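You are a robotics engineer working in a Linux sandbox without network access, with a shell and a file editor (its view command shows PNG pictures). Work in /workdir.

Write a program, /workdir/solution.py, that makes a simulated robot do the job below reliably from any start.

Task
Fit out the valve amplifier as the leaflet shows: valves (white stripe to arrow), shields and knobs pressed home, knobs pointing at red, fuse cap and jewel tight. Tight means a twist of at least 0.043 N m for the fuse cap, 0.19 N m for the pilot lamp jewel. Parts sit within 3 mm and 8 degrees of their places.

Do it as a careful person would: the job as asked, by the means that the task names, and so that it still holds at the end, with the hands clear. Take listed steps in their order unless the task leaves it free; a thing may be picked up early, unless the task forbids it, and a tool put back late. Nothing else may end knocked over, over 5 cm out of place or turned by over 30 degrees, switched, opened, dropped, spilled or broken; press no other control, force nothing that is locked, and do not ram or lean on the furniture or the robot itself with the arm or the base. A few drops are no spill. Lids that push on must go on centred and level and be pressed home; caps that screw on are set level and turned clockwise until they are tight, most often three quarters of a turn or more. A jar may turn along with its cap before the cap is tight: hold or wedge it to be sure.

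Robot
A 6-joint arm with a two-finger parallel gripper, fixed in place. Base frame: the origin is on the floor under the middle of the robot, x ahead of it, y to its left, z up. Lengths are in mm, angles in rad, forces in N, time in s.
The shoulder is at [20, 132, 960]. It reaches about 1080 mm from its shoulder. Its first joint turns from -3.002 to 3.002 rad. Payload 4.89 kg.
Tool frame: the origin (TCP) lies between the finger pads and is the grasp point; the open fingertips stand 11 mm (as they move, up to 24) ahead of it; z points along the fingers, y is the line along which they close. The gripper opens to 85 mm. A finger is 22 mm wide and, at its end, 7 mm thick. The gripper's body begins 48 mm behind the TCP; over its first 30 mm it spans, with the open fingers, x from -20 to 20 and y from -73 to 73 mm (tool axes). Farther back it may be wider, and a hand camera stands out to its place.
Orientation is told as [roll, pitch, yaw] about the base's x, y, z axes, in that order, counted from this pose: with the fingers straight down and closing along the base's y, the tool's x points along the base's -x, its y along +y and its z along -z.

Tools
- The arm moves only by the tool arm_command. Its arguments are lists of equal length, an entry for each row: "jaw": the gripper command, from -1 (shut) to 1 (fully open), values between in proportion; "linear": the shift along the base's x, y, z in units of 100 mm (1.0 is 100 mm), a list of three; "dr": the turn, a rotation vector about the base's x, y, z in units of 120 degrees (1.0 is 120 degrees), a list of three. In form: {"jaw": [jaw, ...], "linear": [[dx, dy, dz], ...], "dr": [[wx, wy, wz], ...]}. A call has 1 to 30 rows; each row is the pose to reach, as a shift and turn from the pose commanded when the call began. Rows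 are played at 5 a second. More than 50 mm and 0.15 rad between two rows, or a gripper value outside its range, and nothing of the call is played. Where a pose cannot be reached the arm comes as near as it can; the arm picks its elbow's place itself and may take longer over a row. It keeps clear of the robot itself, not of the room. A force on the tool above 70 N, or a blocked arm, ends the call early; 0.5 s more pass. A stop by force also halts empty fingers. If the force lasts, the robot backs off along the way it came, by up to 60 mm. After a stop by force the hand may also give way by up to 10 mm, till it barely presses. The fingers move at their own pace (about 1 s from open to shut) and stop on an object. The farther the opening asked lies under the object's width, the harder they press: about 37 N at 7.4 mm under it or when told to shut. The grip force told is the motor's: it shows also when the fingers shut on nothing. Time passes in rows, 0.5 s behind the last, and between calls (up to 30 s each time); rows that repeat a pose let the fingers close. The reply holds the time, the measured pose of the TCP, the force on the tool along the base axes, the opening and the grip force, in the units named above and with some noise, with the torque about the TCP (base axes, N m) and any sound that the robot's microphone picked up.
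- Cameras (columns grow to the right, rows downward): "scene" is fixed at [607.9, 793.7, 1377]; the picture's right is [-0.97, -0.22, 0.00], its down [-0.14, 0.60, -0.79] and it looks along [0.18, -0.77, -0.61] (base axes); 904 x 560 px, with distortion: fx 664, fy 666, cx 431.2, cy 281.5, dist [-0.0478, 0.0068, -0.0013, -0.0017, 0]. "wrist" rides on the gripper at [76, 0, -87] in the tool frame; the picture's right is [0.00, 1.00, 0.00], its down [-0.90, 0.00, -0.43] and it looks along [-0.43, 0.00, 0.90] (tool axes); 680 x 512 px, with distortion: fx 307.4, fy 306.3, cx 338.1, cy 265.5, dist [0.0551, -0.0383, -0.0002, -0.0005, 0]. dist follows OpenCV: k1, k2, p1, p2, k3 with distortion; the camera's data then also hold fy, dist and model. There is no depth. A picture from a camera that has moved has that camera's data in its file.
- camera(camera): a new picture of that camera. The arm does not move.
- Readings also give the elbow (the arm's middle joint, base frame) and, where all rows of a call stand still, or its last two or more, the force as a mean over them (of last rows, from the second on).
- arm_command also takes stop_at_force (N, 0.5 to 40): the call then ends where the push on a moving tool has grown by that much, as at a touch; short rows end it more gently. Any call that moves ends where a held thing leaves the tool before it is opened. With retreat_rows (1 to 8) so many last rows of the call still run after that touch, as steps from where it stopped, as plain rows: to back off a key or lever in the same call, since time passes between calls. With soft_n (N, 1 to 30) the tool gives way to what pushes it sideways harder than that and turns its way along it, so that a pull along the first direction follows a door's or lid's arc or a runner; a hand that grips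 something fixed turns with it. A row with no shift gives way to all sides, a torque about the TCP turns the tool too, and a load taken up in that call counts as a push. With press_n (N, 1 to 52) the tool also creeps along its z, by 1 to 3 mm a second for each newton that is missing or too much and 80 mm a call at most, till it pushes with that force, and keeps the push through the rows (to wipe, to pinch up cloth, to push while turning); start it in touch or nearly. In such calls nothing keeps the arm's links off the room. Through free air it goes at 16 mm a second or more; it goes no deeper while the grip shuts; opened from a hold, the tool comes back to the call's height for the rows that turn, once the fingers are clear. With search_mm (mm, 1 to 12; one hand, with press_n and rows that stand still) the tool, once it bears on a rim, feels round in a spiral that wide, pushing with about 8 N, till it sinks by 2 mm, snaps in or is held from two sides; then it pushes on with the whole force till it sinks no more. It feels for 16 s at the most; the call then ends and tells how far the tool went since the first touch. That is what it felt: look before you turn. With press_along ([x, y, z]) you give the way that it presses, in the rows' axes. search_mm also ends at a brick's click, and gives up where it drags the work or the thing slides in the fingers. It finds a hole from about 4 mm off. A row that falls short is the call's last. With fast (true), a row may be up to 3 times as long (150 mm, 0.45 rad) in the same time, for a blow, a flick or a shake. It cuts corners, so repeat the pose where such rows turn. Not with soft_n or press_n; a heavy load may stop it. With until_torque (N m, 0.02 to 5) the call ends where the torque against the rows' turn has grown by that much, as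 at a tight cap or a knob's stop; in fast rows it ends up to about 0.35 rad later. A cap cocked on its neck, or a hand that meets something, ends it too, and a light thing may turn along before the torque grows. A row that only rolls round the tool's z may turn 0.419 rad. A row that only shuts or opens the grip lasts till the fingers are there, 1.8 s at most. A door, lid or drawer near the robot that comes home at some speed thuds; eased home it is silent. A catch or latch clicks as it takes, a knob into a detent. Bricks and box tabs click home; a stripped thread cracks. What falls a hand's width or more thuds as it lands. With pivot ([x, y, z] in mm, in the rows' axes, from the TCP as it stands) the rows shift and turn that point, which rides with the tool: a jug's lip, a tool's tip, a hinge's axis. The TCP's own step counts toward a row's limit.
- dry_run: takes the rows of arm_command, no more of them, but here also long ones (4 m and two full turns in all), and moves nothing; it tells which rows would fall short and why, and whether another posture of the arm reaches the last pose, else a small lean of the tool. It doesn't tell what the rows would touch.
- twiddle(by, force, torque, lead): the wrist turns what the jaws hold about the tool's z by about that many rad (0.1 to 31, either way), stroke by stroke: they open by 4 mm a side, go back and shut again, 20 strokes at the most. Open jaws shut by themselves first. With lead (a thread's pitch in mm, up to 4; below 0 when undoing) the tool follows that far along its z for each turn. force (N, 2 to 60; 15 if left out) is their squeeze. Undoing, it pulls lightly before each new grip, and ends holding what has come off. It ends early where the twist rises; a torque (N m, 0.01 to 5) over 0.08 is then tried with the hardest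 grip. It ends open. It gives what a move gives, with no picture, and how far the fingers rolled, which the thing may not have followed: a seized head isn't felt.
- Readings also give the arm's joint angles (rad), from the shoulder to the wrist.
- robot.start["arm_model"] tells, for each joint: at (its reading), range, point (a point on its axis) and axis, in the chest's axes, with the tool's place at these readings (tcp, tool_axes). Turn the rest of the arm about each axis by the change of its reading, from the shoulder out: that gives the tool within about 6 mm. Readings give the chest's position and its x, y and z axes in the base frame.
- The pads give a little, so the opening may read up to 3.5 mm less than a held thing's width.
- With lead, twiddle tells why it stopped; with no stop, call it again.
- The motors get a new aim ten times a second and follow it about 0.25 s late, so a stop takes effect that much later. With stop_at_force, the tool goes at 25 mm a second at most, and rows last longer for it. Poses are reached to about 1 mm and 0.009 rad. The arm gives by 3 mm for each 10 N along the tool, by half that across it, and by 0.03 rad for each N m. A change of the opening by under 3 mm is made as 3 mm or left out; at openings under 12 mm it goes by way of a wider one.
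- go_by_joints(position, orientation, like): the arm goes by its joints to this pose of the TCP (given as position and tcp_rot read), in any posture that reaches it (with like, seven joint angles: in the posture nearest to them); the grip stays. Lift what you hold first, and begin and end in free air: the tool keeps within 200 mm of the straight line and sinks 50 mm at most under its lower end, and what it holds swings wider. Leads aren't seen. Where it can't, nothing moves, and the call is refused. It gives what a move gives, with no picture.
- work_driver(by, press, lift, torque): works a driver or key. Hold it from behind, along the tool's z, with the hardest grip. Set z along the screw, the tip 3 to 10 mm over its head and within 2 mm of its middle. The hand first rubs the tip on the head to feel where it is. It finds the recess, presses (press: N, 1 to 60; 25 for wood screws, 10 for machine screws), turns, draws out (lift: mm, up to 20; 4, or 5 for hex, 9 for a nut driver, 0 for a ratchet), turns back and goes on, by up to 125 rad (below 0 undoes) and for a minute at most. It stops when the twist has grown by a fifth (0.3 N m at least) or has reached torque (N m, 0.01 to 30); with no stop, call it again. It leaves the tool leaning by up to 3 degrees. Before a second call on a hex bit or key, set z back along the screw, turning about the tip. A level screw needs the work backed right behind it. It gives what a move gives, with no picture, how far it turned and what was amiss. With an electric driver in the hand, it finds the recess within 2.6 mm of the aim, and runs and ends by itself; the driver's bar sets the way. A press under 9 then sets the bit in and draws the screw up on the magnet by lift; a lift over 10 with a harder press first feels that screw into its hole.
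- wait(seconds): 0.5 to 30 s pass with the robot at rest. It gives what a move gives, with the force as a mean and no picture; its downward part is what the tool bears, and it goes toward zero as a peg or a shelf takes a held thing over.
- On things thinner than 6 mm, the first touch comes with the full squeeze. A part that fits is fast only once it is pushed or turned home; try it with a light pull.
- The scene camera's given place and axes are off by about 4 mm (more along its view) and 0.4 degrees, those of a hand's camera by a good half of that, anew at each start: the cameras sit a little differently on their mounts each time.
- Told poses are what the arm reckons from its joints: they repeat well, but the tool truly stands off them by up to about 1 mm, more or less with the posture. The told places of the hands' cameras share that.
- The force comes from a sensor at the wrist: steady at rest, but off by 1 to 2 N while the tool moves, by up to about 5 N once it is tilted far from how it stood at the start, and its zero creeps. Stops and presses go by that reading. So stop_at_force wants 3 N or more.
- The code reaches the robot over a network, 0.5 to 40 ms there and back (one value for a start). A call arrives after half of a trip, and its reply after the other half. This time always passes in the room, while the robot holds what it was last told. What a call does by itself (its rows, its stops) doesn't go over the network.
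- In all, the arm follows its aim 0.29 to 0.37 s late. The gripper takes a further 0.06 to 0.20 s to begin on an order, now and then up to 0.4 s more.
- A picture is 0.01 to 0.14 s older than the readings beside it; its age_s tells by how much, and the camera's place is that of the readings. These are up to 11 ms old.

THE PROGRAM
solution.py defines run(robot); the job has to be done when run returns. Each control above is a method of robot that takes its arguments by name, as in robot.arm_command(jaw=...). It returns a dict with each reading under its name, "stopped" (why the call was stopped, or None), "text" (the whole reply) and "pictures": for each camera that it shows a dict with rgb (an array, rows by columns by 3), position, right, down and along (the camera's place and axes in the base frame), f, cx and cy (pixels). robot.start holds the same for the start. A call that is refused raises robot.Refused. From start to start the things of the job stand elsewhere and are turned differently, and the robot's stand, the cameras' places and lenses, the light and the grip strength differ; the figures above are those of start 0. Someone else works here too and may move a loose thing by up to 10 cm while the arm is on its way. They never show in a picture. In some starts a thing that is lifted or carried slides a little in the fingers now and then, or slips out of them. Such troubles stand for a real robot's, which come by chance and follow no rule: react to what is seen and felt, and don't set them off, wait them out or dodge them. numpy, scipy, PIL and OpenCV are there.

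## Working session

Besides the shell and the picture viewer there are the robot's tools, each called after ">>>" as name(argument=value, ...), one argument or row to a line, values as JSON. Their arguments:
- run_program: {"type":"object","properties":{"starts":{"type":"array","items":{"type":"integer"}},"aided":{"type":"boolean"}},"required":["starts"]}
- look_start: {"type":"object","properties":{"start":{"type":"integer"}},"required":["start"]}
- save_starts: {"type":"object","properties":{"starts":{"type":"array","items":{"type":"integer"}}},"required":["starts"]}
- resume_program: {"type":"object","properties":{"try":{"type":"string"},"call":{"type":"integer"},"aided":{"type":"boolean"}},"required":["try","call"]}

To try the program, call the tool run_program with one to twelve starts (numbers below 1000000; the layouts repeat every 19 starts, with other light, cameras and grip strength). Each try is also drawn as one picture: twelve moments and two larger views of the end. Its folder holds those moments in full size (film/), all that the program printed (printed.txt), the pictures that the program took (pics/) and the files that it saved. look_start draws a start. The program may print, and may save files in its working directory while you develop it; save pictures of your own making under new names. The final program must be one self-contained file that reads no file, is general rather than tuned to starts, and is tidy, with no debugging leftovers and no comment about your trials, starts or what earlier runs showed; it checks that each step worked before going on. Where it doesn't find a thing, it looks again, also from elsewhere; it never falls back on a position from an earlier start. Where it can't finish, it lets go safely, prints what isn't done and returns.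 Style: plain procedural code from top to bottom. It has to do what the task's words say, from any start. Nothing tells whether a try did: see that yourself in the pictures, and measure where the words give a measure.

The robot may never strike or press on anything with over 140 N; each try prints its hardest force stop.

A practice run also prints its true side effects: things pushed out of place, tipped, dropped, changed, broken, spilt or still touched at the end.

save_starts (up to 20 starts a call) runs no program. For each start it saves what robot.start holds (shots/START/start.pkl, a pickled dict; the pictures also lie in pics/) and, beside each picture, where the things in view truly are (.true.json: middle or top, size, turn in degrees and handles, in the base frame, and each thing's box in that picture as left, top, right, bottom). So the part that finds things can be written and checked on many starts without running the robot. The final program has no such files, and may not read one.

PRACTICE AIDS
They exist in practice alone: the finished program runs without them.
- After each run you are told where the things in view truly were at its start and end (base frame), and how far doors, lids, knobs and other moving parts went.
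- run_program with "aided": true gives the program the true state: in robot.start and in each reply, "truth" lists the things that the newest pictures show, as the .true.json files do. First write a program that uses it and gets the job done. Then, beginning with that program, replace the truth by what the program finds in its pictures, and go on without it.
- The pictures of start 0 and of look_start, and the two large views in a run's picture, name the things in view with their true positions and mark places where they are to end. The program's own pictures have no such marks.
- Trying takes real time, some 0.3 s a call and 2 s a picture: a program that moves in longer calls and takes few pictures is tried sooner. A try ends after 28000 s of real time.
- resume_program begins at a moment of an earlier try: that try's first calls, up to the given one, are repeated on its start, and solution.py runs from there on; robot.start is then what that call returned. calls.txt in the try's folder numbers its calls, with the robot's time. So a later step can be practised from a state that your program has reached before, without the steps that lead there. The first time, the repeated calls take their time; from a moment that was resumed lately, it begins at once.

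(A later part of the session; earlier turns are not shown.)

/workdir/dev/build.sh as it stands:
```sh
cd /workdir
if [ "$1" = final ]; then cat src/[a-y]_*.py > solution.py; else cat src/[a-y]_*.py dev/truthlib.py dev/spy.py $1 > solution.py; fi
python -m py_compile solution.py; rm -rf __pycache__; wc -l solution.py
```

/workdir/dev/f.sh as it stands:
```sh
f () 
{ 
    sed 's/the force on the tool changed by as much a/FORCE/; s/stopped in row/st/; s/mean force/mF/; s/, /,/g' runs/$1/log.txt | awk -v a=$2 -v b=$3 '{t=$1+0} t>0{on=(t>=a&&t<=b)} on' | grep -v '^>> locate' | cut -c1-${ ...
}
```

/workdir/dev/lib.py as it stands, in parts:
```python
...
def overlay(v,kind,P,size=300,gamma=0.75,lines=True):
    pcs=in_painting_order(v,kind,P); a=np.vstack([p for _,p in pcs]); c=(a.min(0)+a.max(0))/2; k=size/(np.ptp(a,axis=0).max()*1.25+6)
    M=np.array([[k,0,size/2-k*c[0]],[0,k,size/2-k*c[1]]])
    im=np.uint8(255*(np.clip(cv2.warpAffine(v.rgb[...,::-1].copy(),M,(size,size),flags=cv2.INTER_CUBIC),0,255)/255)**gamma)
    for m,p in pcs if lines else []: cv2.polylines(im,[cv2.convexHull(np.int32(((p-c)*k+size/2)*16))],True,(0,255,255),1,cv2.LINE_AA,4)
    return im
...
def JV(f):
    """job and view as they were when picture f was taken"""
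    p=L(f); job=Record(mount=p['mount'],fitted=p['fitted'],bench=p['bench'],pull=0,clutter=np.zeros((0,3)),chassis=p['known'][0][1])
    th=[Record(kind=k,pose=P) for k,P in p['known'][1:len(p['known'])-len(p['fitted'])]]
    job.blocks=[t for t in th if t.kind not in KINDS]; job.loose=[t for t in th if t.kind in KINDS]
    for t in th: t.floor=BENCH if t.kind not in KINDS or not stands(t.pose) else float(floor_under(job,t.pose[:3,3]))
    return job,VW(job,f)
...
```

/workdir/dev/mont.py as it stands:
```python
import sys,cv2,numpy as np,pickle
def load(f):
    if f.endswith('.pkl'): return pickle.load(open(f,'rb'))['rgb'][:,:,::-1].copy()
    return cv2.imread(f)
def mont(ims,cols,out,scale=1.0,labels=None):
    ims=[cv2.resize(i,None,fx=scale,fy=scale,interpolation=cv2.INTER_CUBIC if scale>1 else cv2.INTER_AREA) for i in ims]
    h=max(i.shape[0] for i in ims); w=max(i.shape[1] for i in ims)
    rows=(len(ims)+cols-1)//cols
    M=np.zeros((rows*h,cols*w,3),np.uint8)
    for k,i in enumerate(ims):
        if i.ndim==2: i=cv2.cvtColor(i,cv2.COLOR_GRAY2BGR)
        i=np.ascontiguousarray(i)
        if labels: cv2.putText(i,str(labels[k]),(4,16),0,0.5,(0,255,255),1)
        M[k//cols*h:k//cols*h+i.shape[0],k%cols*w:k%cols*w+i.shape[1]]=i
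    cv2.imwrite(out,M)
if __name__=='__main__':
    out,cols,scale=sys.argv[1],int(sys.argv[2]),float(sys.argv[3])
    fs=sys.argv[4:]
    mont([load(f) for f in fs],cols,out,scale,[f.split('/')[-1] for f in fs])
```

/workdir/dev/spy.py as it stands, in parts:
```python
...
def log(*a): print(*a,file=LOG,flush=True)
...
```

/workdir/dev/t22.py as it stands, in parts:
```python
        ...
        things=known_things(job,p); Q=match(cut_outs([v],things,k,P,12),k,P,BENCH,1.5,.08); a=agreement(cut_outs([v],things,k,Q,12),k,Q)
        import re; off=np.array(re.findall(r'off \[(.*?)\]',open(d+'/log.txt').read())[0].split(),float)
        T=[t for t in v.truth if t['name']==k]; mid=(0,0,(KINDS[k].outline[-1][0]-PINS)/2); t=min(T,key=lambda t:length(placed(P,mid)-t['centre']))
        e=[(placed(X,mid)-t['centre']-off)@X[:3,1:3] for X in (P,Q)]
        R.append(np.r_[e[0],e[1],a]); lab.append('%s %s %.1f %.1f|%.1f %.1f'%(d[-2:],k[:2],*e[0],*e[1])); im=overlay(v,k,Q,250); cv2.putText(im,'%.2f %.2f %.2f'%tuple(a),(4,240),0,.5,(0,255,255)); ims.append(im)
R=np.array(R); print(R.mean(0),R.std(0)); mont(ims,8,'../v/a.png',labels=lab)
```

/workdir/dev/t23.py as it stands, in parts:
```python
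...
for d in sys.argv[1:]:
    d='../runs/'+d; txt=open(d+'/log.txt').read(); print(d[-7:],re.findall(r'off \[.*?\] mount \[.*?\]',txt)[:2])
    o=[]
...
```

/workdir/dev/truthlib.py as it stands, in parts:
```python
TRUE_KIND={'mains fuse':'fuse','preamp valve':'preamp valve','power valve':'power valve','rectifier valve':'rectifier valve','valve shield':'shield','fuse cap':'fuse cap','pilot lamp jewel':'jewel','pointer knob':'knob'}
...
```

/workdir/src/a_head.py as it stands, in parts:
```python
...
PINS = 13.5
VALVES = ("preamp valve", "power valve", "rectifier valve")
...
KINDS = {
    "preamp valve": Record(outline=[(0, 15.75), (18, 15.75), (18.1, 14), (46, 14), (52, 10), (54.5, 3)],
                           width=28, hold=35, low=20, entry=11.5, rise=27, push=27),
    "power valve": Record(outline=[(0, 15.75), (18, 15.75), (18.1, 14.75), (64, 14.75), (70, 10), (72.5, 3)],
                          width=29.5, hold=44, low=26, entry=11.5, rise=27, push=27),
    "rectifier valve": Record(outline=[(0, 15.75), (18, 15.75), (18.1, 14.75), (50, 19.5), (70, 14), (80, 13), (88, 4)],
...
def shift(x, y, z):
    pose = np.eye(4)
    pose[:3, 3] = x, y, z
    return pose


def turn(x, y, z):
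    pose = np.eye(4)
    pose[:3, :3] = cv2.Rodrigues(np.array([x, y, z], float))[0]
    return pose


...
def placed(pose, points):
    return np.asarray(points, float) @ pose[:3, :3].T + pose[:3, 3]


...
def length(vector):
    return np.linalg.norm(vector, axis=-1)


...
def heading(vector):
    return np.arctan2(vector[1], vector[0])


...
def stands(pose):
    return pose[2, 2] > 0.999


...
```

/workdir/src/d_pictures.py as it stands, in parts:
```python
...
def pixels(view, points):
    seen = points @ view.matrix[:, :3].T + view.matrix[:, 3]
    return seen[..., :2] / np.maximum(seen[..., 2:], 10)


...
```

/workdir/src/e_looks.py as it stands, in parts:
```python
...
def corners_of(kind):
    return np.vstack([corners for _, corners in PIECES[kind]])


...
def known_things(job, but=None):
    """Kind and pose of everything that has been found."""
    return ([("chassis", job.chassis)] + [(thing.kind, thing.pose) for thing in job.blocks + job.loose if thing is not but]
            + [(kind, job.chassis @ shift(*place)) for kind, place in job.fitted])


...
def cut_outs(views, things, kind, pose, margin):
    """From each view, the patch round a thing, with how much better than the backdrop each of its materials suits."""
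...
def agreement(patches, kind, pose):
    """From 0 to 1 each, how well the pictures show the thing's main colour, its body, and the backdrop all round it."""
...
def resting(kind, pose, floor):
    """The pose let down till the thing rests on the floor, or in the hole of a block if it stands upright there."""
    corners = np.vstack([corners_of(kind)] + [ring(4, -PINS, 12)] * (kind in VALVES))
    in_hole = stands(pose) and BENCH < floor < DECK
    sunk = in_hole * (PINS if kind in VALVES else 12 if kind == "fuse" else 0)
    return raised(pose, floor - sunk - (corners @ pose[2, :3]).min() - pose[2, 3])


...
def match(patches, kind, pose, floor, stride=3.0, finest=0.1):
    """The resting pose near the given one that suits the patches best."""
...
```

>>> run_program(
  starts=[1,23,24,34],
  aided=true,
)

```text
start 1: the program crashed; ended at 103 s after 51 calls; force stops 0; side effects: none; picture: runs/015_start1/film.png
truly, at the start (base frame, mm): amplifier chassis middle [950.0, 146.0, 801.0], turned -95.0 degrees; mains fuse middle [679.0, 206.0, 760.0], turned -71.0 degrees; preamp valve middle [785.0, 322.0, 781.0], turned -63.0 degrees; preamp valve middle [792.0, 142.0, 781.0], turned -123.0 degrees; valve shield middle [772.0, 67.0, 773.0], turned 38.0 degrees; valve shield middle [781.0, -57.0, 773.0], turned 89.0 degrees; power valve middle [817.0, 496.0, 755.0], turned 130.0 degrees; power valve middle [790.0, 202.0, 790.0], turned -48.0 degrees; rectifier valve middle [788.0, 262.0, 797.0], turned -113.0 degrees; fuse cap middle [682.0, 121.0, 748.0], turned -175.0 degrees; pilot lamp jewel middle [675.0, -17.0, 748.0], turned -2.0 degrees; pointer knob middle [701.0, 436.0, 748.0], turned -48.0 degrees; pointer knob middle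 [678.0, 355.0, 748.0], turned -105.0 degrees; pointer knob middle [684.0, 276.0, 748.0], turned -21.0 degrees
truly, at the end (base frame, mm): amplifier chassis middle [950.0, 146.0, 801.0], turned -95.0 degrees; mains fuse middle [679.0, 206.0, 760.0], turned -71.0 degrees; preamp valve middle [785.0, 322.0, 781.0], turned -63.0 degrees; preamp valve middle [792.0, 142.0, 781.0], turned -123.0 degrees; valve shield middle [772.0, 67.0, 773.0], turned 38.0 degrees; power valve middle [817.0, 496.0, 755.0], turned 130.0 degrees; power valve middle [790.0, 202.0, 790.0], turned -48.0 degrees; rectifier valve middle [788.0, 262.0, 797.0], turned -113.0 degrees; fuse cap middle [682.0, 121.0, 748.0], turned -175.0 degrees; pilot lamp jewel middle [675.0, -17.0, 748.0], turned -2.0 degrees; pointer knob middle [701.0, 436.0, 748.0], turned -48.0 degrees; pointer knob middle [678.0, 355.0, 748.0], turned -105.0 degrees; pointer knob middle [684.0, 276.0, 748.0], turned -21.0 degrees; white patch plug middle [874.0, 576.0, 747.0], turned -90.0 degrees; valve block middle [788.0, 262.0, 750.0], turned -88.0 degrees; white patch plug middle [874.0, 624.0, 747.0], turned -90.0 degrees
Traceback (most recent call last):
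  File "solution.py", line 1448, in run
    place=(job.chassis@shift(rng.uniform(-150,150),rng.uniform(-50,20),65)) if rng.random()<.5 else raised(resting_places(job,Record(kind='shield',pose=p.pose),True)[0],0)
                                                                                                           ~~~~~~~~~~~~~~^^^^^^^^^^^^^^^^^^^^^^^^^^^^^^^^^^^^^^^^^^^^
  File "solution.py", line 1105, in resting_places
    stance = turn(0, 0, heading(job.bench[:, 0])) @ turn(0, -LYING_TILT[part.kind], 0) @ shift(*-corners_of(part.kind).mean(0))
                                                             ~~~~~~~~~~^^^^^^^^^^^
KeyError: 'shield'

start 23: the program crashed; ended at 121 s after 60 calls; force stops 0; side effects: none; picture: runs/015_start23/film.png
truly, at the start (base frame, mm): amplifier chassis middle [811.0, 227.0, 801.0], turned -87.0 degrees; mains fuse middle [588.0, 245.0, 760.0], turned -90.0 degrees; preamp valve middle [662.0, 380.0, 781.0], turned -65.0 degrees; preamp valve middle [662.0, 200.0, 781.0], turned -125.0 degrees; valve shield middle [647.0, 114.0, 773.0], turned -95.0 degrees; valve shield middle [783.0, -86.0, 773.0], turned -99.0 degrees; power valve middle [662.0, 440.0, 790.0], turned -105.0 degrees; power valve middle [662.0, 260.0, 790.0], turned -50.0 degrees; rectifier valve middle [662.0, 320.0, 797.0], turned -115.0 degrees; fuse cap middle [609.0, 65.0, 748.0], turned -89.0 degrees; pilot lamp jewel middle [716.0, -18.0, 748.0], turned 80.0 degrees; pointer knob middle [651.0, 506.0, 748.0], turned 126.0 degrees; pointer knob middle [585.0, 349.0, 748.0], turned -116.0 degrees; pointer knob middle [605.0, 298.0, 748.0], turned 10.0 degrees; fuse block middle [588.0, 245.0, 748.0], turned -90.0 degrees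; valve block middle [662.0, 320.0, 750.0], turned -90.0 degrees
truly, at the end (base frame, mm): amplifier chassis middle [811.0, 227.0, 801.0], turned -87.0 degrees; mains fuse middle [588.0, 245.0, 760.0], turned -90.0 degrees; preamp valve middle [662.0, 380.0, 781.0], turned -65.0 degrees; preamp valve middle [662.0, 200.0, 781.0], turned -125.0 degrees; valve shield middle [818.0, 140.0, 816.0], turned -98.0 degrees; valve shield middle [802.0, -174.0, 773.0], turned -96.0 degrees; power valve middle [662.0, 440.0, 790.0], turned -105.0 degrees; power valve middle [662.0, 260.0, 790.0], turned -50.0 degrees; rectifier valve middle [662.0, 320.0, 797.0], turned -115.0 degrees; fuse cap middle [609.0, 65.0, 748.0], turned -89.0 degrees; pilot lamp jewel middle [716.0, -18.0, 748.0], turned 80.0 degrees; pointer knob middle [651.0, 506.0, 748.0], turned 126.0 degrees; pointer knob middle [585.0, 349.0, 748.0], turned -116.0 degrees; pointer knob middle [605.0, 298.0, 748.0], turned 10.0 degrees; leaflet middle [1109.0, 250.0, 963.0], turned -90.0 degrees; valve block middle [662.0, 320.0, 750.0], turned -90.0 degrees
Traceback (most recent call last):
  File "solution.py", line 1448, in run
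    place=(job.chassis@shift(rng.uniform(-150,150),rng.uniform(-50,20),65)) if rng.random()<.5 else raised(resting_places(job,Record(kind='shield',pose=p.pose),True)[0],0)
                                                                                                           ~~~~~~~~~~~~~~^^^^^^^^^^^^^^^^^^^^^^^^^^^^^^^^^^^^^^^^^^^^
  File "solution.py", line 1105, in resting_places
    stance = turn(0, 0, heading(job.bench[:, 0])) @ turn(0, -LYING_TILT[part.kind], 0) @ shift(*-corners_of(part.kind).mean(0))
                                                             ~~~~~~~~~~^^^^^^^^^^^
KeyError: 'shield'

start 24: the program crashed; ended at 98 s after 50 calls; force stops 0; side effects: none; picture: runs/015_start24/film.png
truly, at the start (base frame, mm): amplifier chassis middle [843.0, -137.0, 801.0], turned 81.0 degrees; mains fuse middle [600.0, -222.0, 760.0], turned -85.0 degrees; preamp valve middle [662.0, 30.0, 781.0], turned -65.0 degrees; preamp valve middle [662.0, -150.0, 781.0], turned -125.0 degrees; valve shield middle [676.0, -270.0, 773.0], turned -61.0 degrees; valve shield middle [685.0, -379.0, 773.0], turned 81.0 degrees; power valve middle [823.0, 145.0, 755.0], turned -173.0 degrees; power valve middle [662.0, -90.0, 790.0], turned -50.0 degrees; rectifier valve middle [662.0, -30.0, 797.0], turned -115.0 degrees; fuse cap middle [617.0, -288.0, 748.0], turned -70.0 degrees; pilot lamp jewel middle [592.0, -359.0, 748.0], turned 111.0 degrees; pointer knob middle [688.0, 173.0, 748.0], turned -4.0 degrees; pointer knob middle [593.0, 69.0, 748.0], turned 49.0 degrees; pointer knob middle [589.0, -94.0, 748.0], turned 5.0 degrees; fuse block middle [600.0, -222.0, 748.0], turned -85.0 degrees; valve block middle [662.0, -30.0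, 750.0], turned -90.0 degrees
truly, at the end (base frame, mm): amplifier chassis middle [843.0, -137.0, 801.0], turned 81.0 degrees; valve shield middle [676.0, -270.0, 773.0], turned -61.0 degrees; valve shield middle [685.0, -379.0, 773.0], turned 81.0 degrees; power valve middle [823.0, 145.0, 755.0], turned -173.0 degrees; fuse cap middle [617.0, -288.0, 748.0], turned -70.0 degrees; pilot lamp jewel middle [592.0, -359.0, 748.0], turned 111.0 degrees; pointer knob middle [688.0, 173.0, 748.0], turned -4.0 degrees; pointer knob middle [593.0, 69.0, 748.0], turned 49.0 degrees; pointer knob middle [589.0, -94.0, 748.0], turned 5.0 degrees; white patch plug middle [774.0, 276.0, 747.0], turned -90.0 degrees; white patch plug middle [774.0, 324.0, 747.0], turned -90.0 degrees; white patch lead middle [655.0, 300.0, 743.0]; yellow patch plug middle [774.0, 376.0, 747.0], turned -90.0 degrees; yellow patch plug middle [774.0, 424.0, 747.0], turned -90.0 degrees; yellow patch lead middle [655.0, 400.0, 743.0]; valve block middle [662.0, -30.0, 750.0], turned -90.0 degrees
Traceback (most recent call last):
  File "solution.py", line 1448, in run
    place=(job.chassis@shift(rng.uniform(-150,150),rng.uniform(-50,20),65)) if rng.random()<.5 else raised(resting_places(job,Record(kind='shield',pose=p.pose),True)[0],0)
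                                                                                                           ~~~~~~~~~~~~~~^^^^^^^^^^^^^^^^^^^^^^^^^^^^^^^^^^^^^^^^^^^^
  File "solution.py", line 1105, in resting_places
    stance = turn(0, 0, heading(job.bench[:, 0])) @ turn(0, -LYING_TILT[part.kind], 0) @ shift(*-corners_of(part.kind).mean(0))
                                                             ~~~~~~~~~~^^^^^^^^^^^
KeyError: 'shield'

start 34: the program crashed; ended at 160 s after 81 calls; force stops 0; side effects: none; picture: runs/015_start34/film.png
truly, at the start (base frame, mm): amplifier chassis middle [808.0, 172.0, 801.0], turned -84.0 degrees; mains fuse middle [539.0, 250.0, 760.0], turned -102.0 degrees; preamp valve middle [678.0, 417.0, 774.0], turned -130.0 degrees; preamp valve middle [612.0, 200.0, 781.0], turned -125.0 degrees; valve shield middle [654.0, 75.0, 773.0], turned -64.0 degrees; valve shield middle [639.0, -27.0, 773.0], turned -37.0 degrees; power valve middle [749.0, 435.0, 755.0], turned -139.0 degrees; power valve middle [612.0, 260.0, 790.0], turned -50.0 degrees; rectifier valve middle [612.0, 320.0, 797.0], turned -115.0 degrees; fuse cap middle [538.0, 180.0, 748.0], turned 8.0 degrees; pilot lamp jewel middle [586.0, 127.0, 748.0], turned 154.0 degrees; pointer knob middle [587.0, 512.0, 748.0], turned 159.0 degrees; pointer knob middle [546.0, 461.0, 748.0], turned -152.0 degrees; pointer knob middle [528.0, 382.0, 748.0], turned -24.0 degrees
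truly, at the end (base frame, mm): amplifier chassis middle [808.0, 172.0, 801.0], turned -84.0 degrees; mains fuse middle [539.0, 250.0, 760.0], turned -102.0 degrees; preamp valve middle [678.0, 417.0, 774.0], turned -130.0 degrees; preamp valve middle [612.0, 200.0, 781.0], turned -125.0 degrees; valve shield middle [751.0, 149.0, 817.0], turned -103.0 degrees; valve shield middle [781.0, 64.0, 817.0], turned -76.0 degrees; power valve middle [749.0, 435.0, 755.0], turned -139.0 degrees; power valve middle [612.0, 260.0, 790.0], turned -50.0 degrees; rectifier valve middle [612.0, 320.0, 797.0], turned -115.0 degrees; fuse cap middle [538.0, 180.0, 748.0], turned 8.0 degrees; pilot lamp jewel middle [586.0, 127.0, 748.0], turned 154.0 degrees; pointer knob middle [587.0, 512.0, 748.0], turned 159.0 degrees; pointer knob middle [835.0, 50.0, 806.0], turned -1.0 degrees; pointer knob middle [528.0, 382.0, 748.0], turned -24.0 degrees; leaflet middle [1060.0, 228.0, 963.0], turned -91.0 degrees; valve block middle [612.0, 320.0, 750.0], turned -90.0 degrees
Traceback (most recent call last):
  File "solution.py", line 1448, in run
    place=(job.chassis@shift(rng.uniform(-150,150),rng.uniform(-50,20),65)) if rng.random()<.5 else raised(resting_places(job,Record(kind='shield',pose=p.pose),True)[0],0)
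                                                                                                           ~~~~~~~~~~~~~~^^^^^^^^^^^^^^^^^^^^^^^^^^^^^^^^^^^^^^^^^^^^
  File "solution.py", line 1105, in resting_places
    stance = turn(0, 0, heading(job.bench[:, 0])) @ turn(0, -LYING_TILT[part.kind], 0) @ shift(*-corners_of(part.kind).mean(0))
                                                             ~~~~~~~~~~^^^^^^^^^^^
KeyError: 'shield'
```

```bash
cd /workdir/dev; export OMP_NUM_THREADS=1; sed -i "s/Record(kind='shield',pose=p.pose)/Record(kind='power valve',pose=p.pose)/; s/rng.random()<.5 else raised(resting_places(job,Record(kind='power valve',pose=p.pose),True)\[0\],0)/rng.random()<.5 else shift(*rng.uniform(-40,40,2),0)@resting_places(job,Record(kind='power valve',pose=p.pose),True)[0]/" x2.py; cat > t25.py <<'E'
from lib import *
import re
from collections import defaultdict
D=defaultdict(list); ims=[];lab=[]
for d in sorted(glob.glob('../runs/015_*')):
    off=np.array(re.findall(r'off \[(.*?)\]',open(d+'/log.txt').read())[0].split(),float)
    for f in sorted(glob.glob(d+'/s*at.pkl')):
        job,v=JV(f); p=min(job.loose,key=lambda p:length((placed(p.pose,corners_of(p.kind).mean(0))-v.pose[:3,3])[:2])); k=p.kind
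        things=known_things(job,p); P=p.pose
        if stands(P): P=resting(k,shift(*P[:3,3])@turn(0,0,heading(P[:,0])),p.floor)
        Q=match(cut_outs([v],things,k,P,12),k,P,p.floor,1.5,.08); a=agreement(cut_outs([v],things,k,Q,12),k,Q)
        mid=(0,2.7*(k=='knob'),(KINDS[k].outline[-1][0]-PINS*(k in VALVES))/2); t=min((t for t in v.truth if TRUE_KIND.get(t['name'])==k),key=lambda t:length(placed(P,mid)-t['centre']))
        e=[(placed(X,mid)-t['centre']-off)@v.tool[:3,:2] for X in (P,Q)]
        D[k,stands(P)].append(np.r_[e[0],e[1],a]); 
        if d[-2:] in('t1','24','34'): ims.append(overlay(v,k,Q,150)); lab.append('%.1f %.1f'%tuple(e[1]))
for k in D: a=np.array(D[k]); print(k[0],k[1],len(a),a.mean(0),a.std(0)[:4])
mont(ims,13,'../v/a.png',labels=lab)
E
python t25.py; cd ..; sh dev/build.sh dev/x2.py
```

```text
shield True 8 [ 0.48  0.95 -0.05  0.81  0.89  0.81  0.98] [0.3  0.76 0.54 0.51]
jewel True 4 [-0.13  0.16  0.35  0.31  0.84  0.88  0.96] [0.62 0.62 0.47 0.42]
fuse cap True 4 [-0.03  0.31 -0.18  0.37  0.92  0.78  0.96] [0.64 0.52 0.47 0.56]
preamp valve True 8 [-0.33  0.36 -0.29  0.05  0.    0.78  0.96] [0.55 0.36 0.43 0.76]
power valve True 5 [-0.86  0.23 -0.46  0.46  0.    0.88  0.97] [0.5  0.54 0.41 0.24]
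fuse True 4 [-0.16  0.17 -0.04  0.07  0.7   0.53  0.91] [0.71 0.56 0.49 0.47]
rectifier valve True 4 [-0.36  0.24 -1.44 -0.85  0.    0.95  0.43] [0.38 0.34 1.19 0.65]
knob True 12 [-0.15 -0.01 -0.05  0.2   0.98  0.97  0.95] [0.48 0.42 0.47 0.43]
power valve False 3 [ 0.16 -0.16 -0.07 -0.61  0.72  0.74  0.82] [0.35 1.81 0.71 0.91]
1460 solution.py
```

View /workdir/v/a.png

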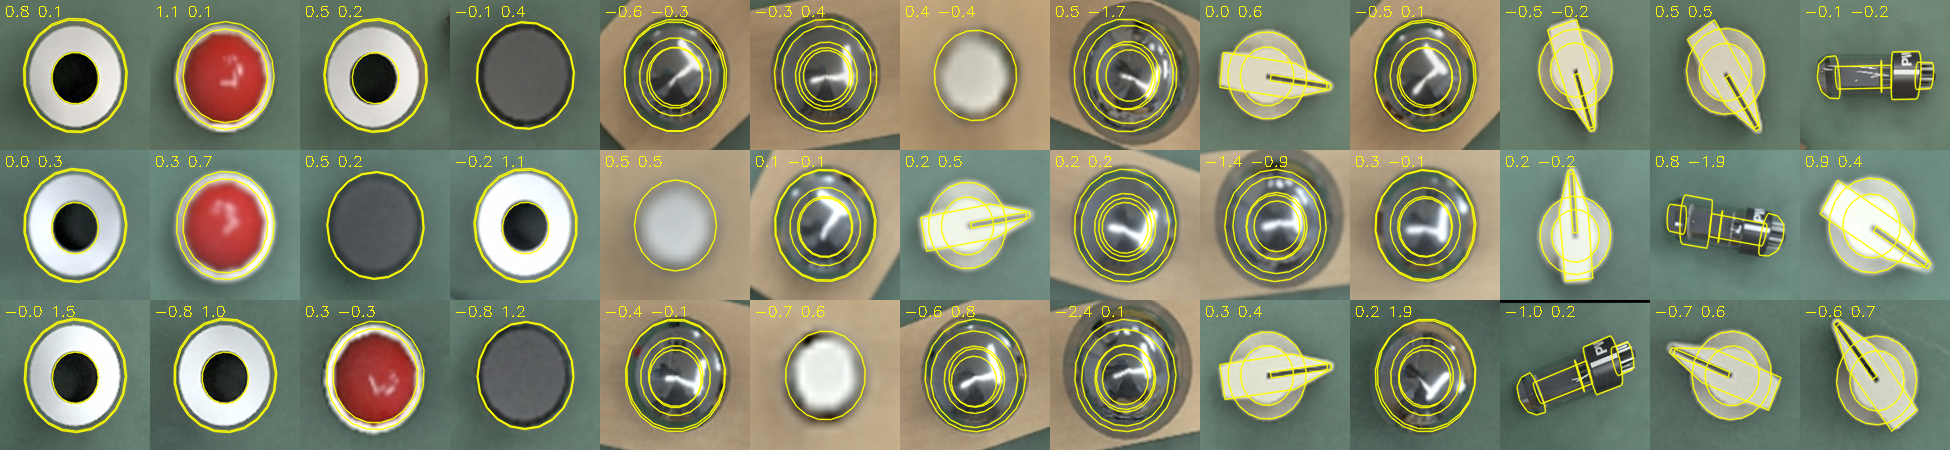

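>>> run_program(
  starts=[23],
  aided=true,
)

```text
start 23: the program ran to its end; ended at 414 s after 209 calls; force stops 0; side effects: none; picture: runs/016_start23/film.png
truly, at the start (base frame, mm): amplifier chassis middle [811.0, 227.0, 801.0], turned -87.0 degrees; mains fuse middle [588.0, 245.0, 760.0], turned -90.0 degrees; preamp valve middle [662.0, 380.0, 781.0], turned -65.0 degrees; preamp valve middle [662.0, 200.0, 781.0], turned -125.0 degrees; valve shield middle [647.0, 114.0, 773.0], turned -95.0 degrees; valve shield middle [783.0, -86.0, 773.0], turned -99.0 degrees; power valve middle [662.0, 440.0, 790.0], turned -105.0 degrees; power valve middle [662.0, 260.0, 790.0], turned -50.0 degrees; rectifier valve middle [662.0, 320.0, 797.0], turned -115.0 degrees; fuse cap middle [609.0, 65.0, 748.0], turned -89.0 degrees; pilot lamp jewel middle [716.0, -18.0, 748.0], turned 80.0 degrees; pointer knob middle [651.0, 506.0, 748.0], turned 126.0 degrees; pointer knob middle [585.0, 349.0, 748.0], turned -116.0 degrees; pointer knob middle [605.0, 298.0, 748.0], turned 10.0 degrees; fuse block middle [588.0, 245.0, 748.0], turned -90.0 degrees; valve block middle [662.0, 320.0, 750.0], turned -90.0 degrees
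truly, at the end (base frame, mm): amplifier chassis middle [811.0, 227.0, 801.0], turned -87.0 degrees; mains fuse middle [748.0, -97.0, 756.0], turned -139.0 degrees; preamp valve middle [662.0, 380.0, 781.0], turned -65.0 degrees; preamp valve middle [662.0, 200.0, 781.0], turned -125.0 degrees; valve shield middle [771.0, 132.0, 817.0], turned -101.0 degrees; power valve middle [793.0, 270.0, 812.0], turned 115.0 degrees; power valve middle [708.0, -161.0, 755.0], turned 56.0 degrees; rectifier valve middle [662.0, 320.0, 797.0], turned -115.0 degrees; fuse cap middle [763.0, -103.0, 749.0], turned -102.0 degrees; pilot lamp jewel middle [779.0, 92.0, 804.0], turned 62.0 degrees; pointer knob middle [840.0, 182.0, 804.0], turned -76.0 degrees; pointer knob middle [717.0, -108.0, 748.0], turned 83.0 degrees; pointer knob middle [605.0, 298.0, 748.0], turned 10.0 degrees; valve block middle [662.0, 320.0, 750.0], turned -90.0 degrees; fuse block middle [588.0, 245.0, 748.0], turned -90.0 degrees; leaflet middle [1109.0, 250.0, 963.0], turned -90.0 degrees
valve 755.0 91;  knob 748.0 110; e cap 749.0 89; hield 761.0 90; jewel 804.0 124; hield 817.0 90;  knob 804.0 0; valve 812.0 91;
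```

```bash
cd /workdir/dev; export OMP_NUM_THREADS=1; cat > t26.py <<'E'
from lib import *
import re
d='../runs/016_start23'; n0=int(re.findall(r'AFTER (\d+)',open(d+'/log.txt').read())[0]); fs=[f for f in sorted(glob.glob(d+'/s*at.pkl')) if int(f[-9:-6])>=n0]
def crop(v,c,mm,size=220):
    p=pixels(v,np.array(c,float)); k=size/(mm*v.lens[0,0]/((c-v.pose[:3,3])@v.pose[:3,2])); M=np.array([[k,0,size/2-k*p[0]],[0,k,size/2-k*p[1]]])
    return np.uint8(255*(np.clip(cv2.warpAffine(v.rgb[...,::-1].copy(),M,(size,size),flags=cv2.INTER_CUBIC),0,255)/255)**.8)
rows=[[],[],[]]
for i in range(0,len(fs),3):
    V=[JV(f)[1] for f in fs[i:i+3]]; t=min((t for t in V[0].truth if t['name'] in TRUE_KIND),key=lambda t:length((t['centre']-V[0].pose[:3,3])[:2]))
    for r,v in zip(rows,V): r.append(crop(v,t['centre'],110 if 'valve' in t['name'] else 60))
V=[JV(f)[1] for f in fs[6:9]]; t=[t for t in V[0].truth if t['name']=='mains fuse'][0]; print(t)
for r,v in zip(rows,V): r.append(crop(v,t['centre'],60))
mont(sum(rows,[]),len(rows[0]),'../v/a.png')
E
python t26.py
```

```text
{'name': 'mains fuse', 'centre': [748.0, -97.0, 756.0], 'size': [6.0, 6.0, 32.0], 'yaw': -139.0, 'tilt': 0, 'foot_top_z': [740.0, 772.0]}
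```

View /workdir/v/a.png

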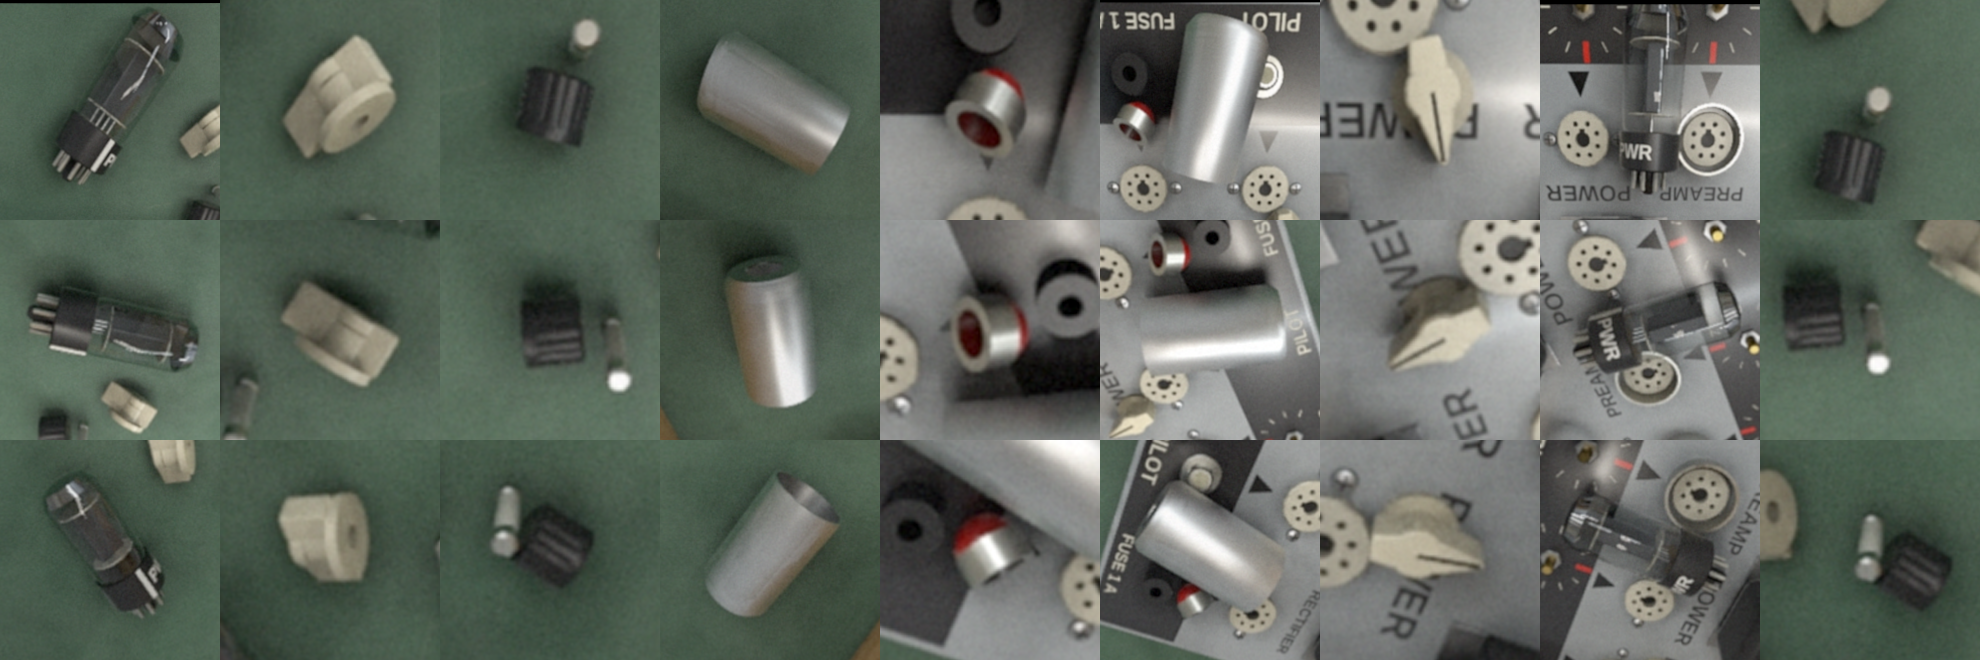

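```bash
cd /workdir; . dev/f.sh; f 014_start30 345 387 140 | grep -v '^PIC' | tail -18; f 014_start30 672 702 260 | cut -d' ' -f1,2,4- | head -8;  f 014_start30 1105 1135 260 | cut -d' ' -f1,2,4-
```

```text
NOTE aside pre 
>> set_aside 0.9s None
359.0 travel<find_stripe 31  [677.3,307.7,880.2] e [0.1,0.4,0.2] 0.008 F [-0.1,-0.2,-0.4] Tz 0.01 op 70.3 
>> look_closely 0.0s (True,'preamp valve [692.9 332.7 760. ] t0 err [  -0.4   -1.     0.5 -100.     0. ]')
367.1 travel<find_stripe 34  [718.6,349.1,880.2] e [0.1,0.8,0.2] 0.009 F [0.0,-0.3,0.0] Tz 0.01 op 70.3 
>> look_closely 0.0s (True,'preamp valve [692.3 331.9 760. ] t0 err [  0.2  -0.2   0.5 118.    0. ]')
378.9 travel<find_stripe 49  [720.5,323.1,879.6] e [-0.5,-0.1,-0.4] 0.009 F [0.2,-0.1,0.1] Tz -0.01 op 70.3 
>> look_closely 0.1s (True,'preamp valve [691.2 333.1 760. ] t0 err [  1.3  -1.3   0.5 152.    0. ]')
380.9 travel<find_stripe 6  [719.5,323.6,879.5] e [-0.0,0.3,-0.5] 0.009 F [-0.2,-0.4,0.4] Tz 0.0 op 70.3 
>> look_closely 0.0s (True,'preamp valve [690.8 332.9 760. ] t0 err [  1.7  -1.1   0.5 154.    0. ]')
382.8 travel<find_stripe 6  [719.5,323.5,879.8] e [0.3,0.4,-0.2] 0.009 F [0.3,-0.2,0.5] Tz 0.0 op 70.3 
>> look_closely 0.0s (True,'preamp valve [690.8 332.9 760. ] t0 err [  1.7  -1.1   0.5 154.    0. ]')
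384.8 travel<find_stripe 6  [719.2,323.3,880.0] e [0.0,0.2,0.0] 0.009 F [0.2,0.0,0.0] Tz -0.02 op 70.3 
>> look_closely 0.1s (True,'preamp valve [691.4 333.2 760. ] t0 err [  1.1  -1.5   0.5 154.    0. ]')
386.7 travel<find_stripe 6  [719.6,323.7,879.6] e [-0.1,0.2,-0.4] 0.009 F [-0.3,-0.2,0.5] Tz 0.01 op 70.3 
>> look_closely 0.1s (True,'preamp valve [691.  332.9 760. ] t0 err [  1.5  -1.1   0.5 154.    0. ]')
NOTE nostripe 386.7
>> find_stripe 0.9s (None,'preamp valve [691.  332.9 760. ] t0 err [  1.5  -1.1   0.5 154.    0. ]')
672.5 move<feel_into  [828.7,477.9,880.2] e [-0.3,0.2,-0.3] 0.004 F [-0.6,0.1,-0.4] Tz -0.01 op 38.4 
674.1 move<feel_into {'stop_at_force': 5} [828.5,477.7,870.0] e [-0.5,-0.0,15.5] 0.004 F [-0.1,0.4,0.5] Tz -0.01 op 38.4 st 6: FORCEs was asked; the commanded pose now lies on the ro
676.4 press<feel_into {'press_n': 8} [828.6,477.8,870.0] e [0.1,0.1,0.0] 0.002 F [-0.8,0.0,7.1] Tz 0.0 op 38.4 
693.2 press<feel_into {'press_n': 10,'search_mm': 3} [824.9,477.5,870.0] e [-3.7,-0.3,0.0] 0.021 F [2.7,-2.1,7.4] Tz 0.0 op 38.4 the tool went since the first touch: [-3.5,-0.2,-0.2]
694.6 press<feel_into {'press_n': 1} [823.9,478.7,869.9] e [-1.0,1.2,-0.1] 0.022 F [0.0,0.4,0.3] Tz -0.02 op 38.4 
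1107.2 screw_tight<fit {'until_torque': 0.27} [879.6,404.6,825.0] e [0.1,-0.6,0.6] 0.314 F [0.1,0.6,0.1] Tz -0.24 op 19.2 st 11: the torque grew by the amount asked; the commanded pose is now the measured one
1108.2 move<bears_twist  [879.6,404.8,825.0] e [-0.1,0.0,0.0] 0.022 F [0.3,0.6,0.0] Tz 0.3 op 19.2 
1109.4 set_fingers<let_go  [879.7,404.8,825.0] e [0.1,0.0,0.0] 0.009 F [-0.6,0.3,0.0] Tz 0.0 op 28.8 
1110.5 let_go<fit  [879.5,404.6,848.4] e [-0.1,-0.1,-0.1] 0.009 F [-0.6,0.6,0.0] Tz -0.03 op 28.8 
>> fit (True,'cost 0.9 tilt 5')
>> carry_out True
===== knob
1115.3 travel<take  [618.6,306.6,813.3] e [-0.1,-0.3,-0.2] 0.009 F [-0.2,0.8,0.4] Tz 0.02 op 28.8 
PIC 77
>> look_closely (True,'knob [618.4 306.9 740. ] t0 err [-0.1 -0.4  0.  -0.6  0. ]')
1116.4 move<take  [619.1,306.7,808.6] e [0.7,-0.2,0.1] 0.012 F [-0.2,0.4,0.4] Tz -0.01 op 28.8 
1118.8 take<fit {'stop_at_force': 8} [617.7,306.6,768.2] e [-0.7,-0.3,-0.3] 0.004 F [-0.6,0.1,0.6] Tz 0.01 op 28.8 
1120.0 set_fingers<take  [617.7,306.6,768.3] e [-0.7,-0.3,-0.2] 0.004 F [-0.6,0.3,1.0] Tz -0.02 op 13.9 
1121.4 move<take  [617.4,306.8,790.2] e [-1.0,-0.1,-0.3] 0.003 F [-0.4,0.3,-0.4] Tz -0.02 op 13.9 
1126.2 travel<carry  [865.5,199.6,845.7] e [0.2,0.3,0.2] 0.003 F [-0.3,0.5,0.5] Tz 0.0 op 13.9 
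PIC 78
INHAND [ -1.2 -0.2 -0.2  0. ]
1127.3 move<feel_into  [865.6,199.5,843.7] e [0.3,0.5,0.2] 0.003 F [-0.6,0.6,0.1] Tz 0.0 op 13.9 
1128.8 move<feel_into {'stop_at_force': 5} [865.6,199.4,836.9] e [0.3,0.4,10.4] 0.003 F [-0.5,0.2,0.8] Tz -0.02 op 13.9 st 5: FORCEs was asked; the commanded pose now lies on the ro
1131.0 press<feel_into {'press_n': 8} [864.7,199.3,835.3] e [-0.9,-0.1,-1.6] 0.005 F [-5.9,0.9,7.6] Tz -0.02 op 13.9 
1132.4 press<feel_into {'press_n': 1} [865.1,199.2,836.0] e [0.4,-0.1,0.7] 0.001 F [-3.2,1.2,1.0] Tz -0.01 op 13.9 
```

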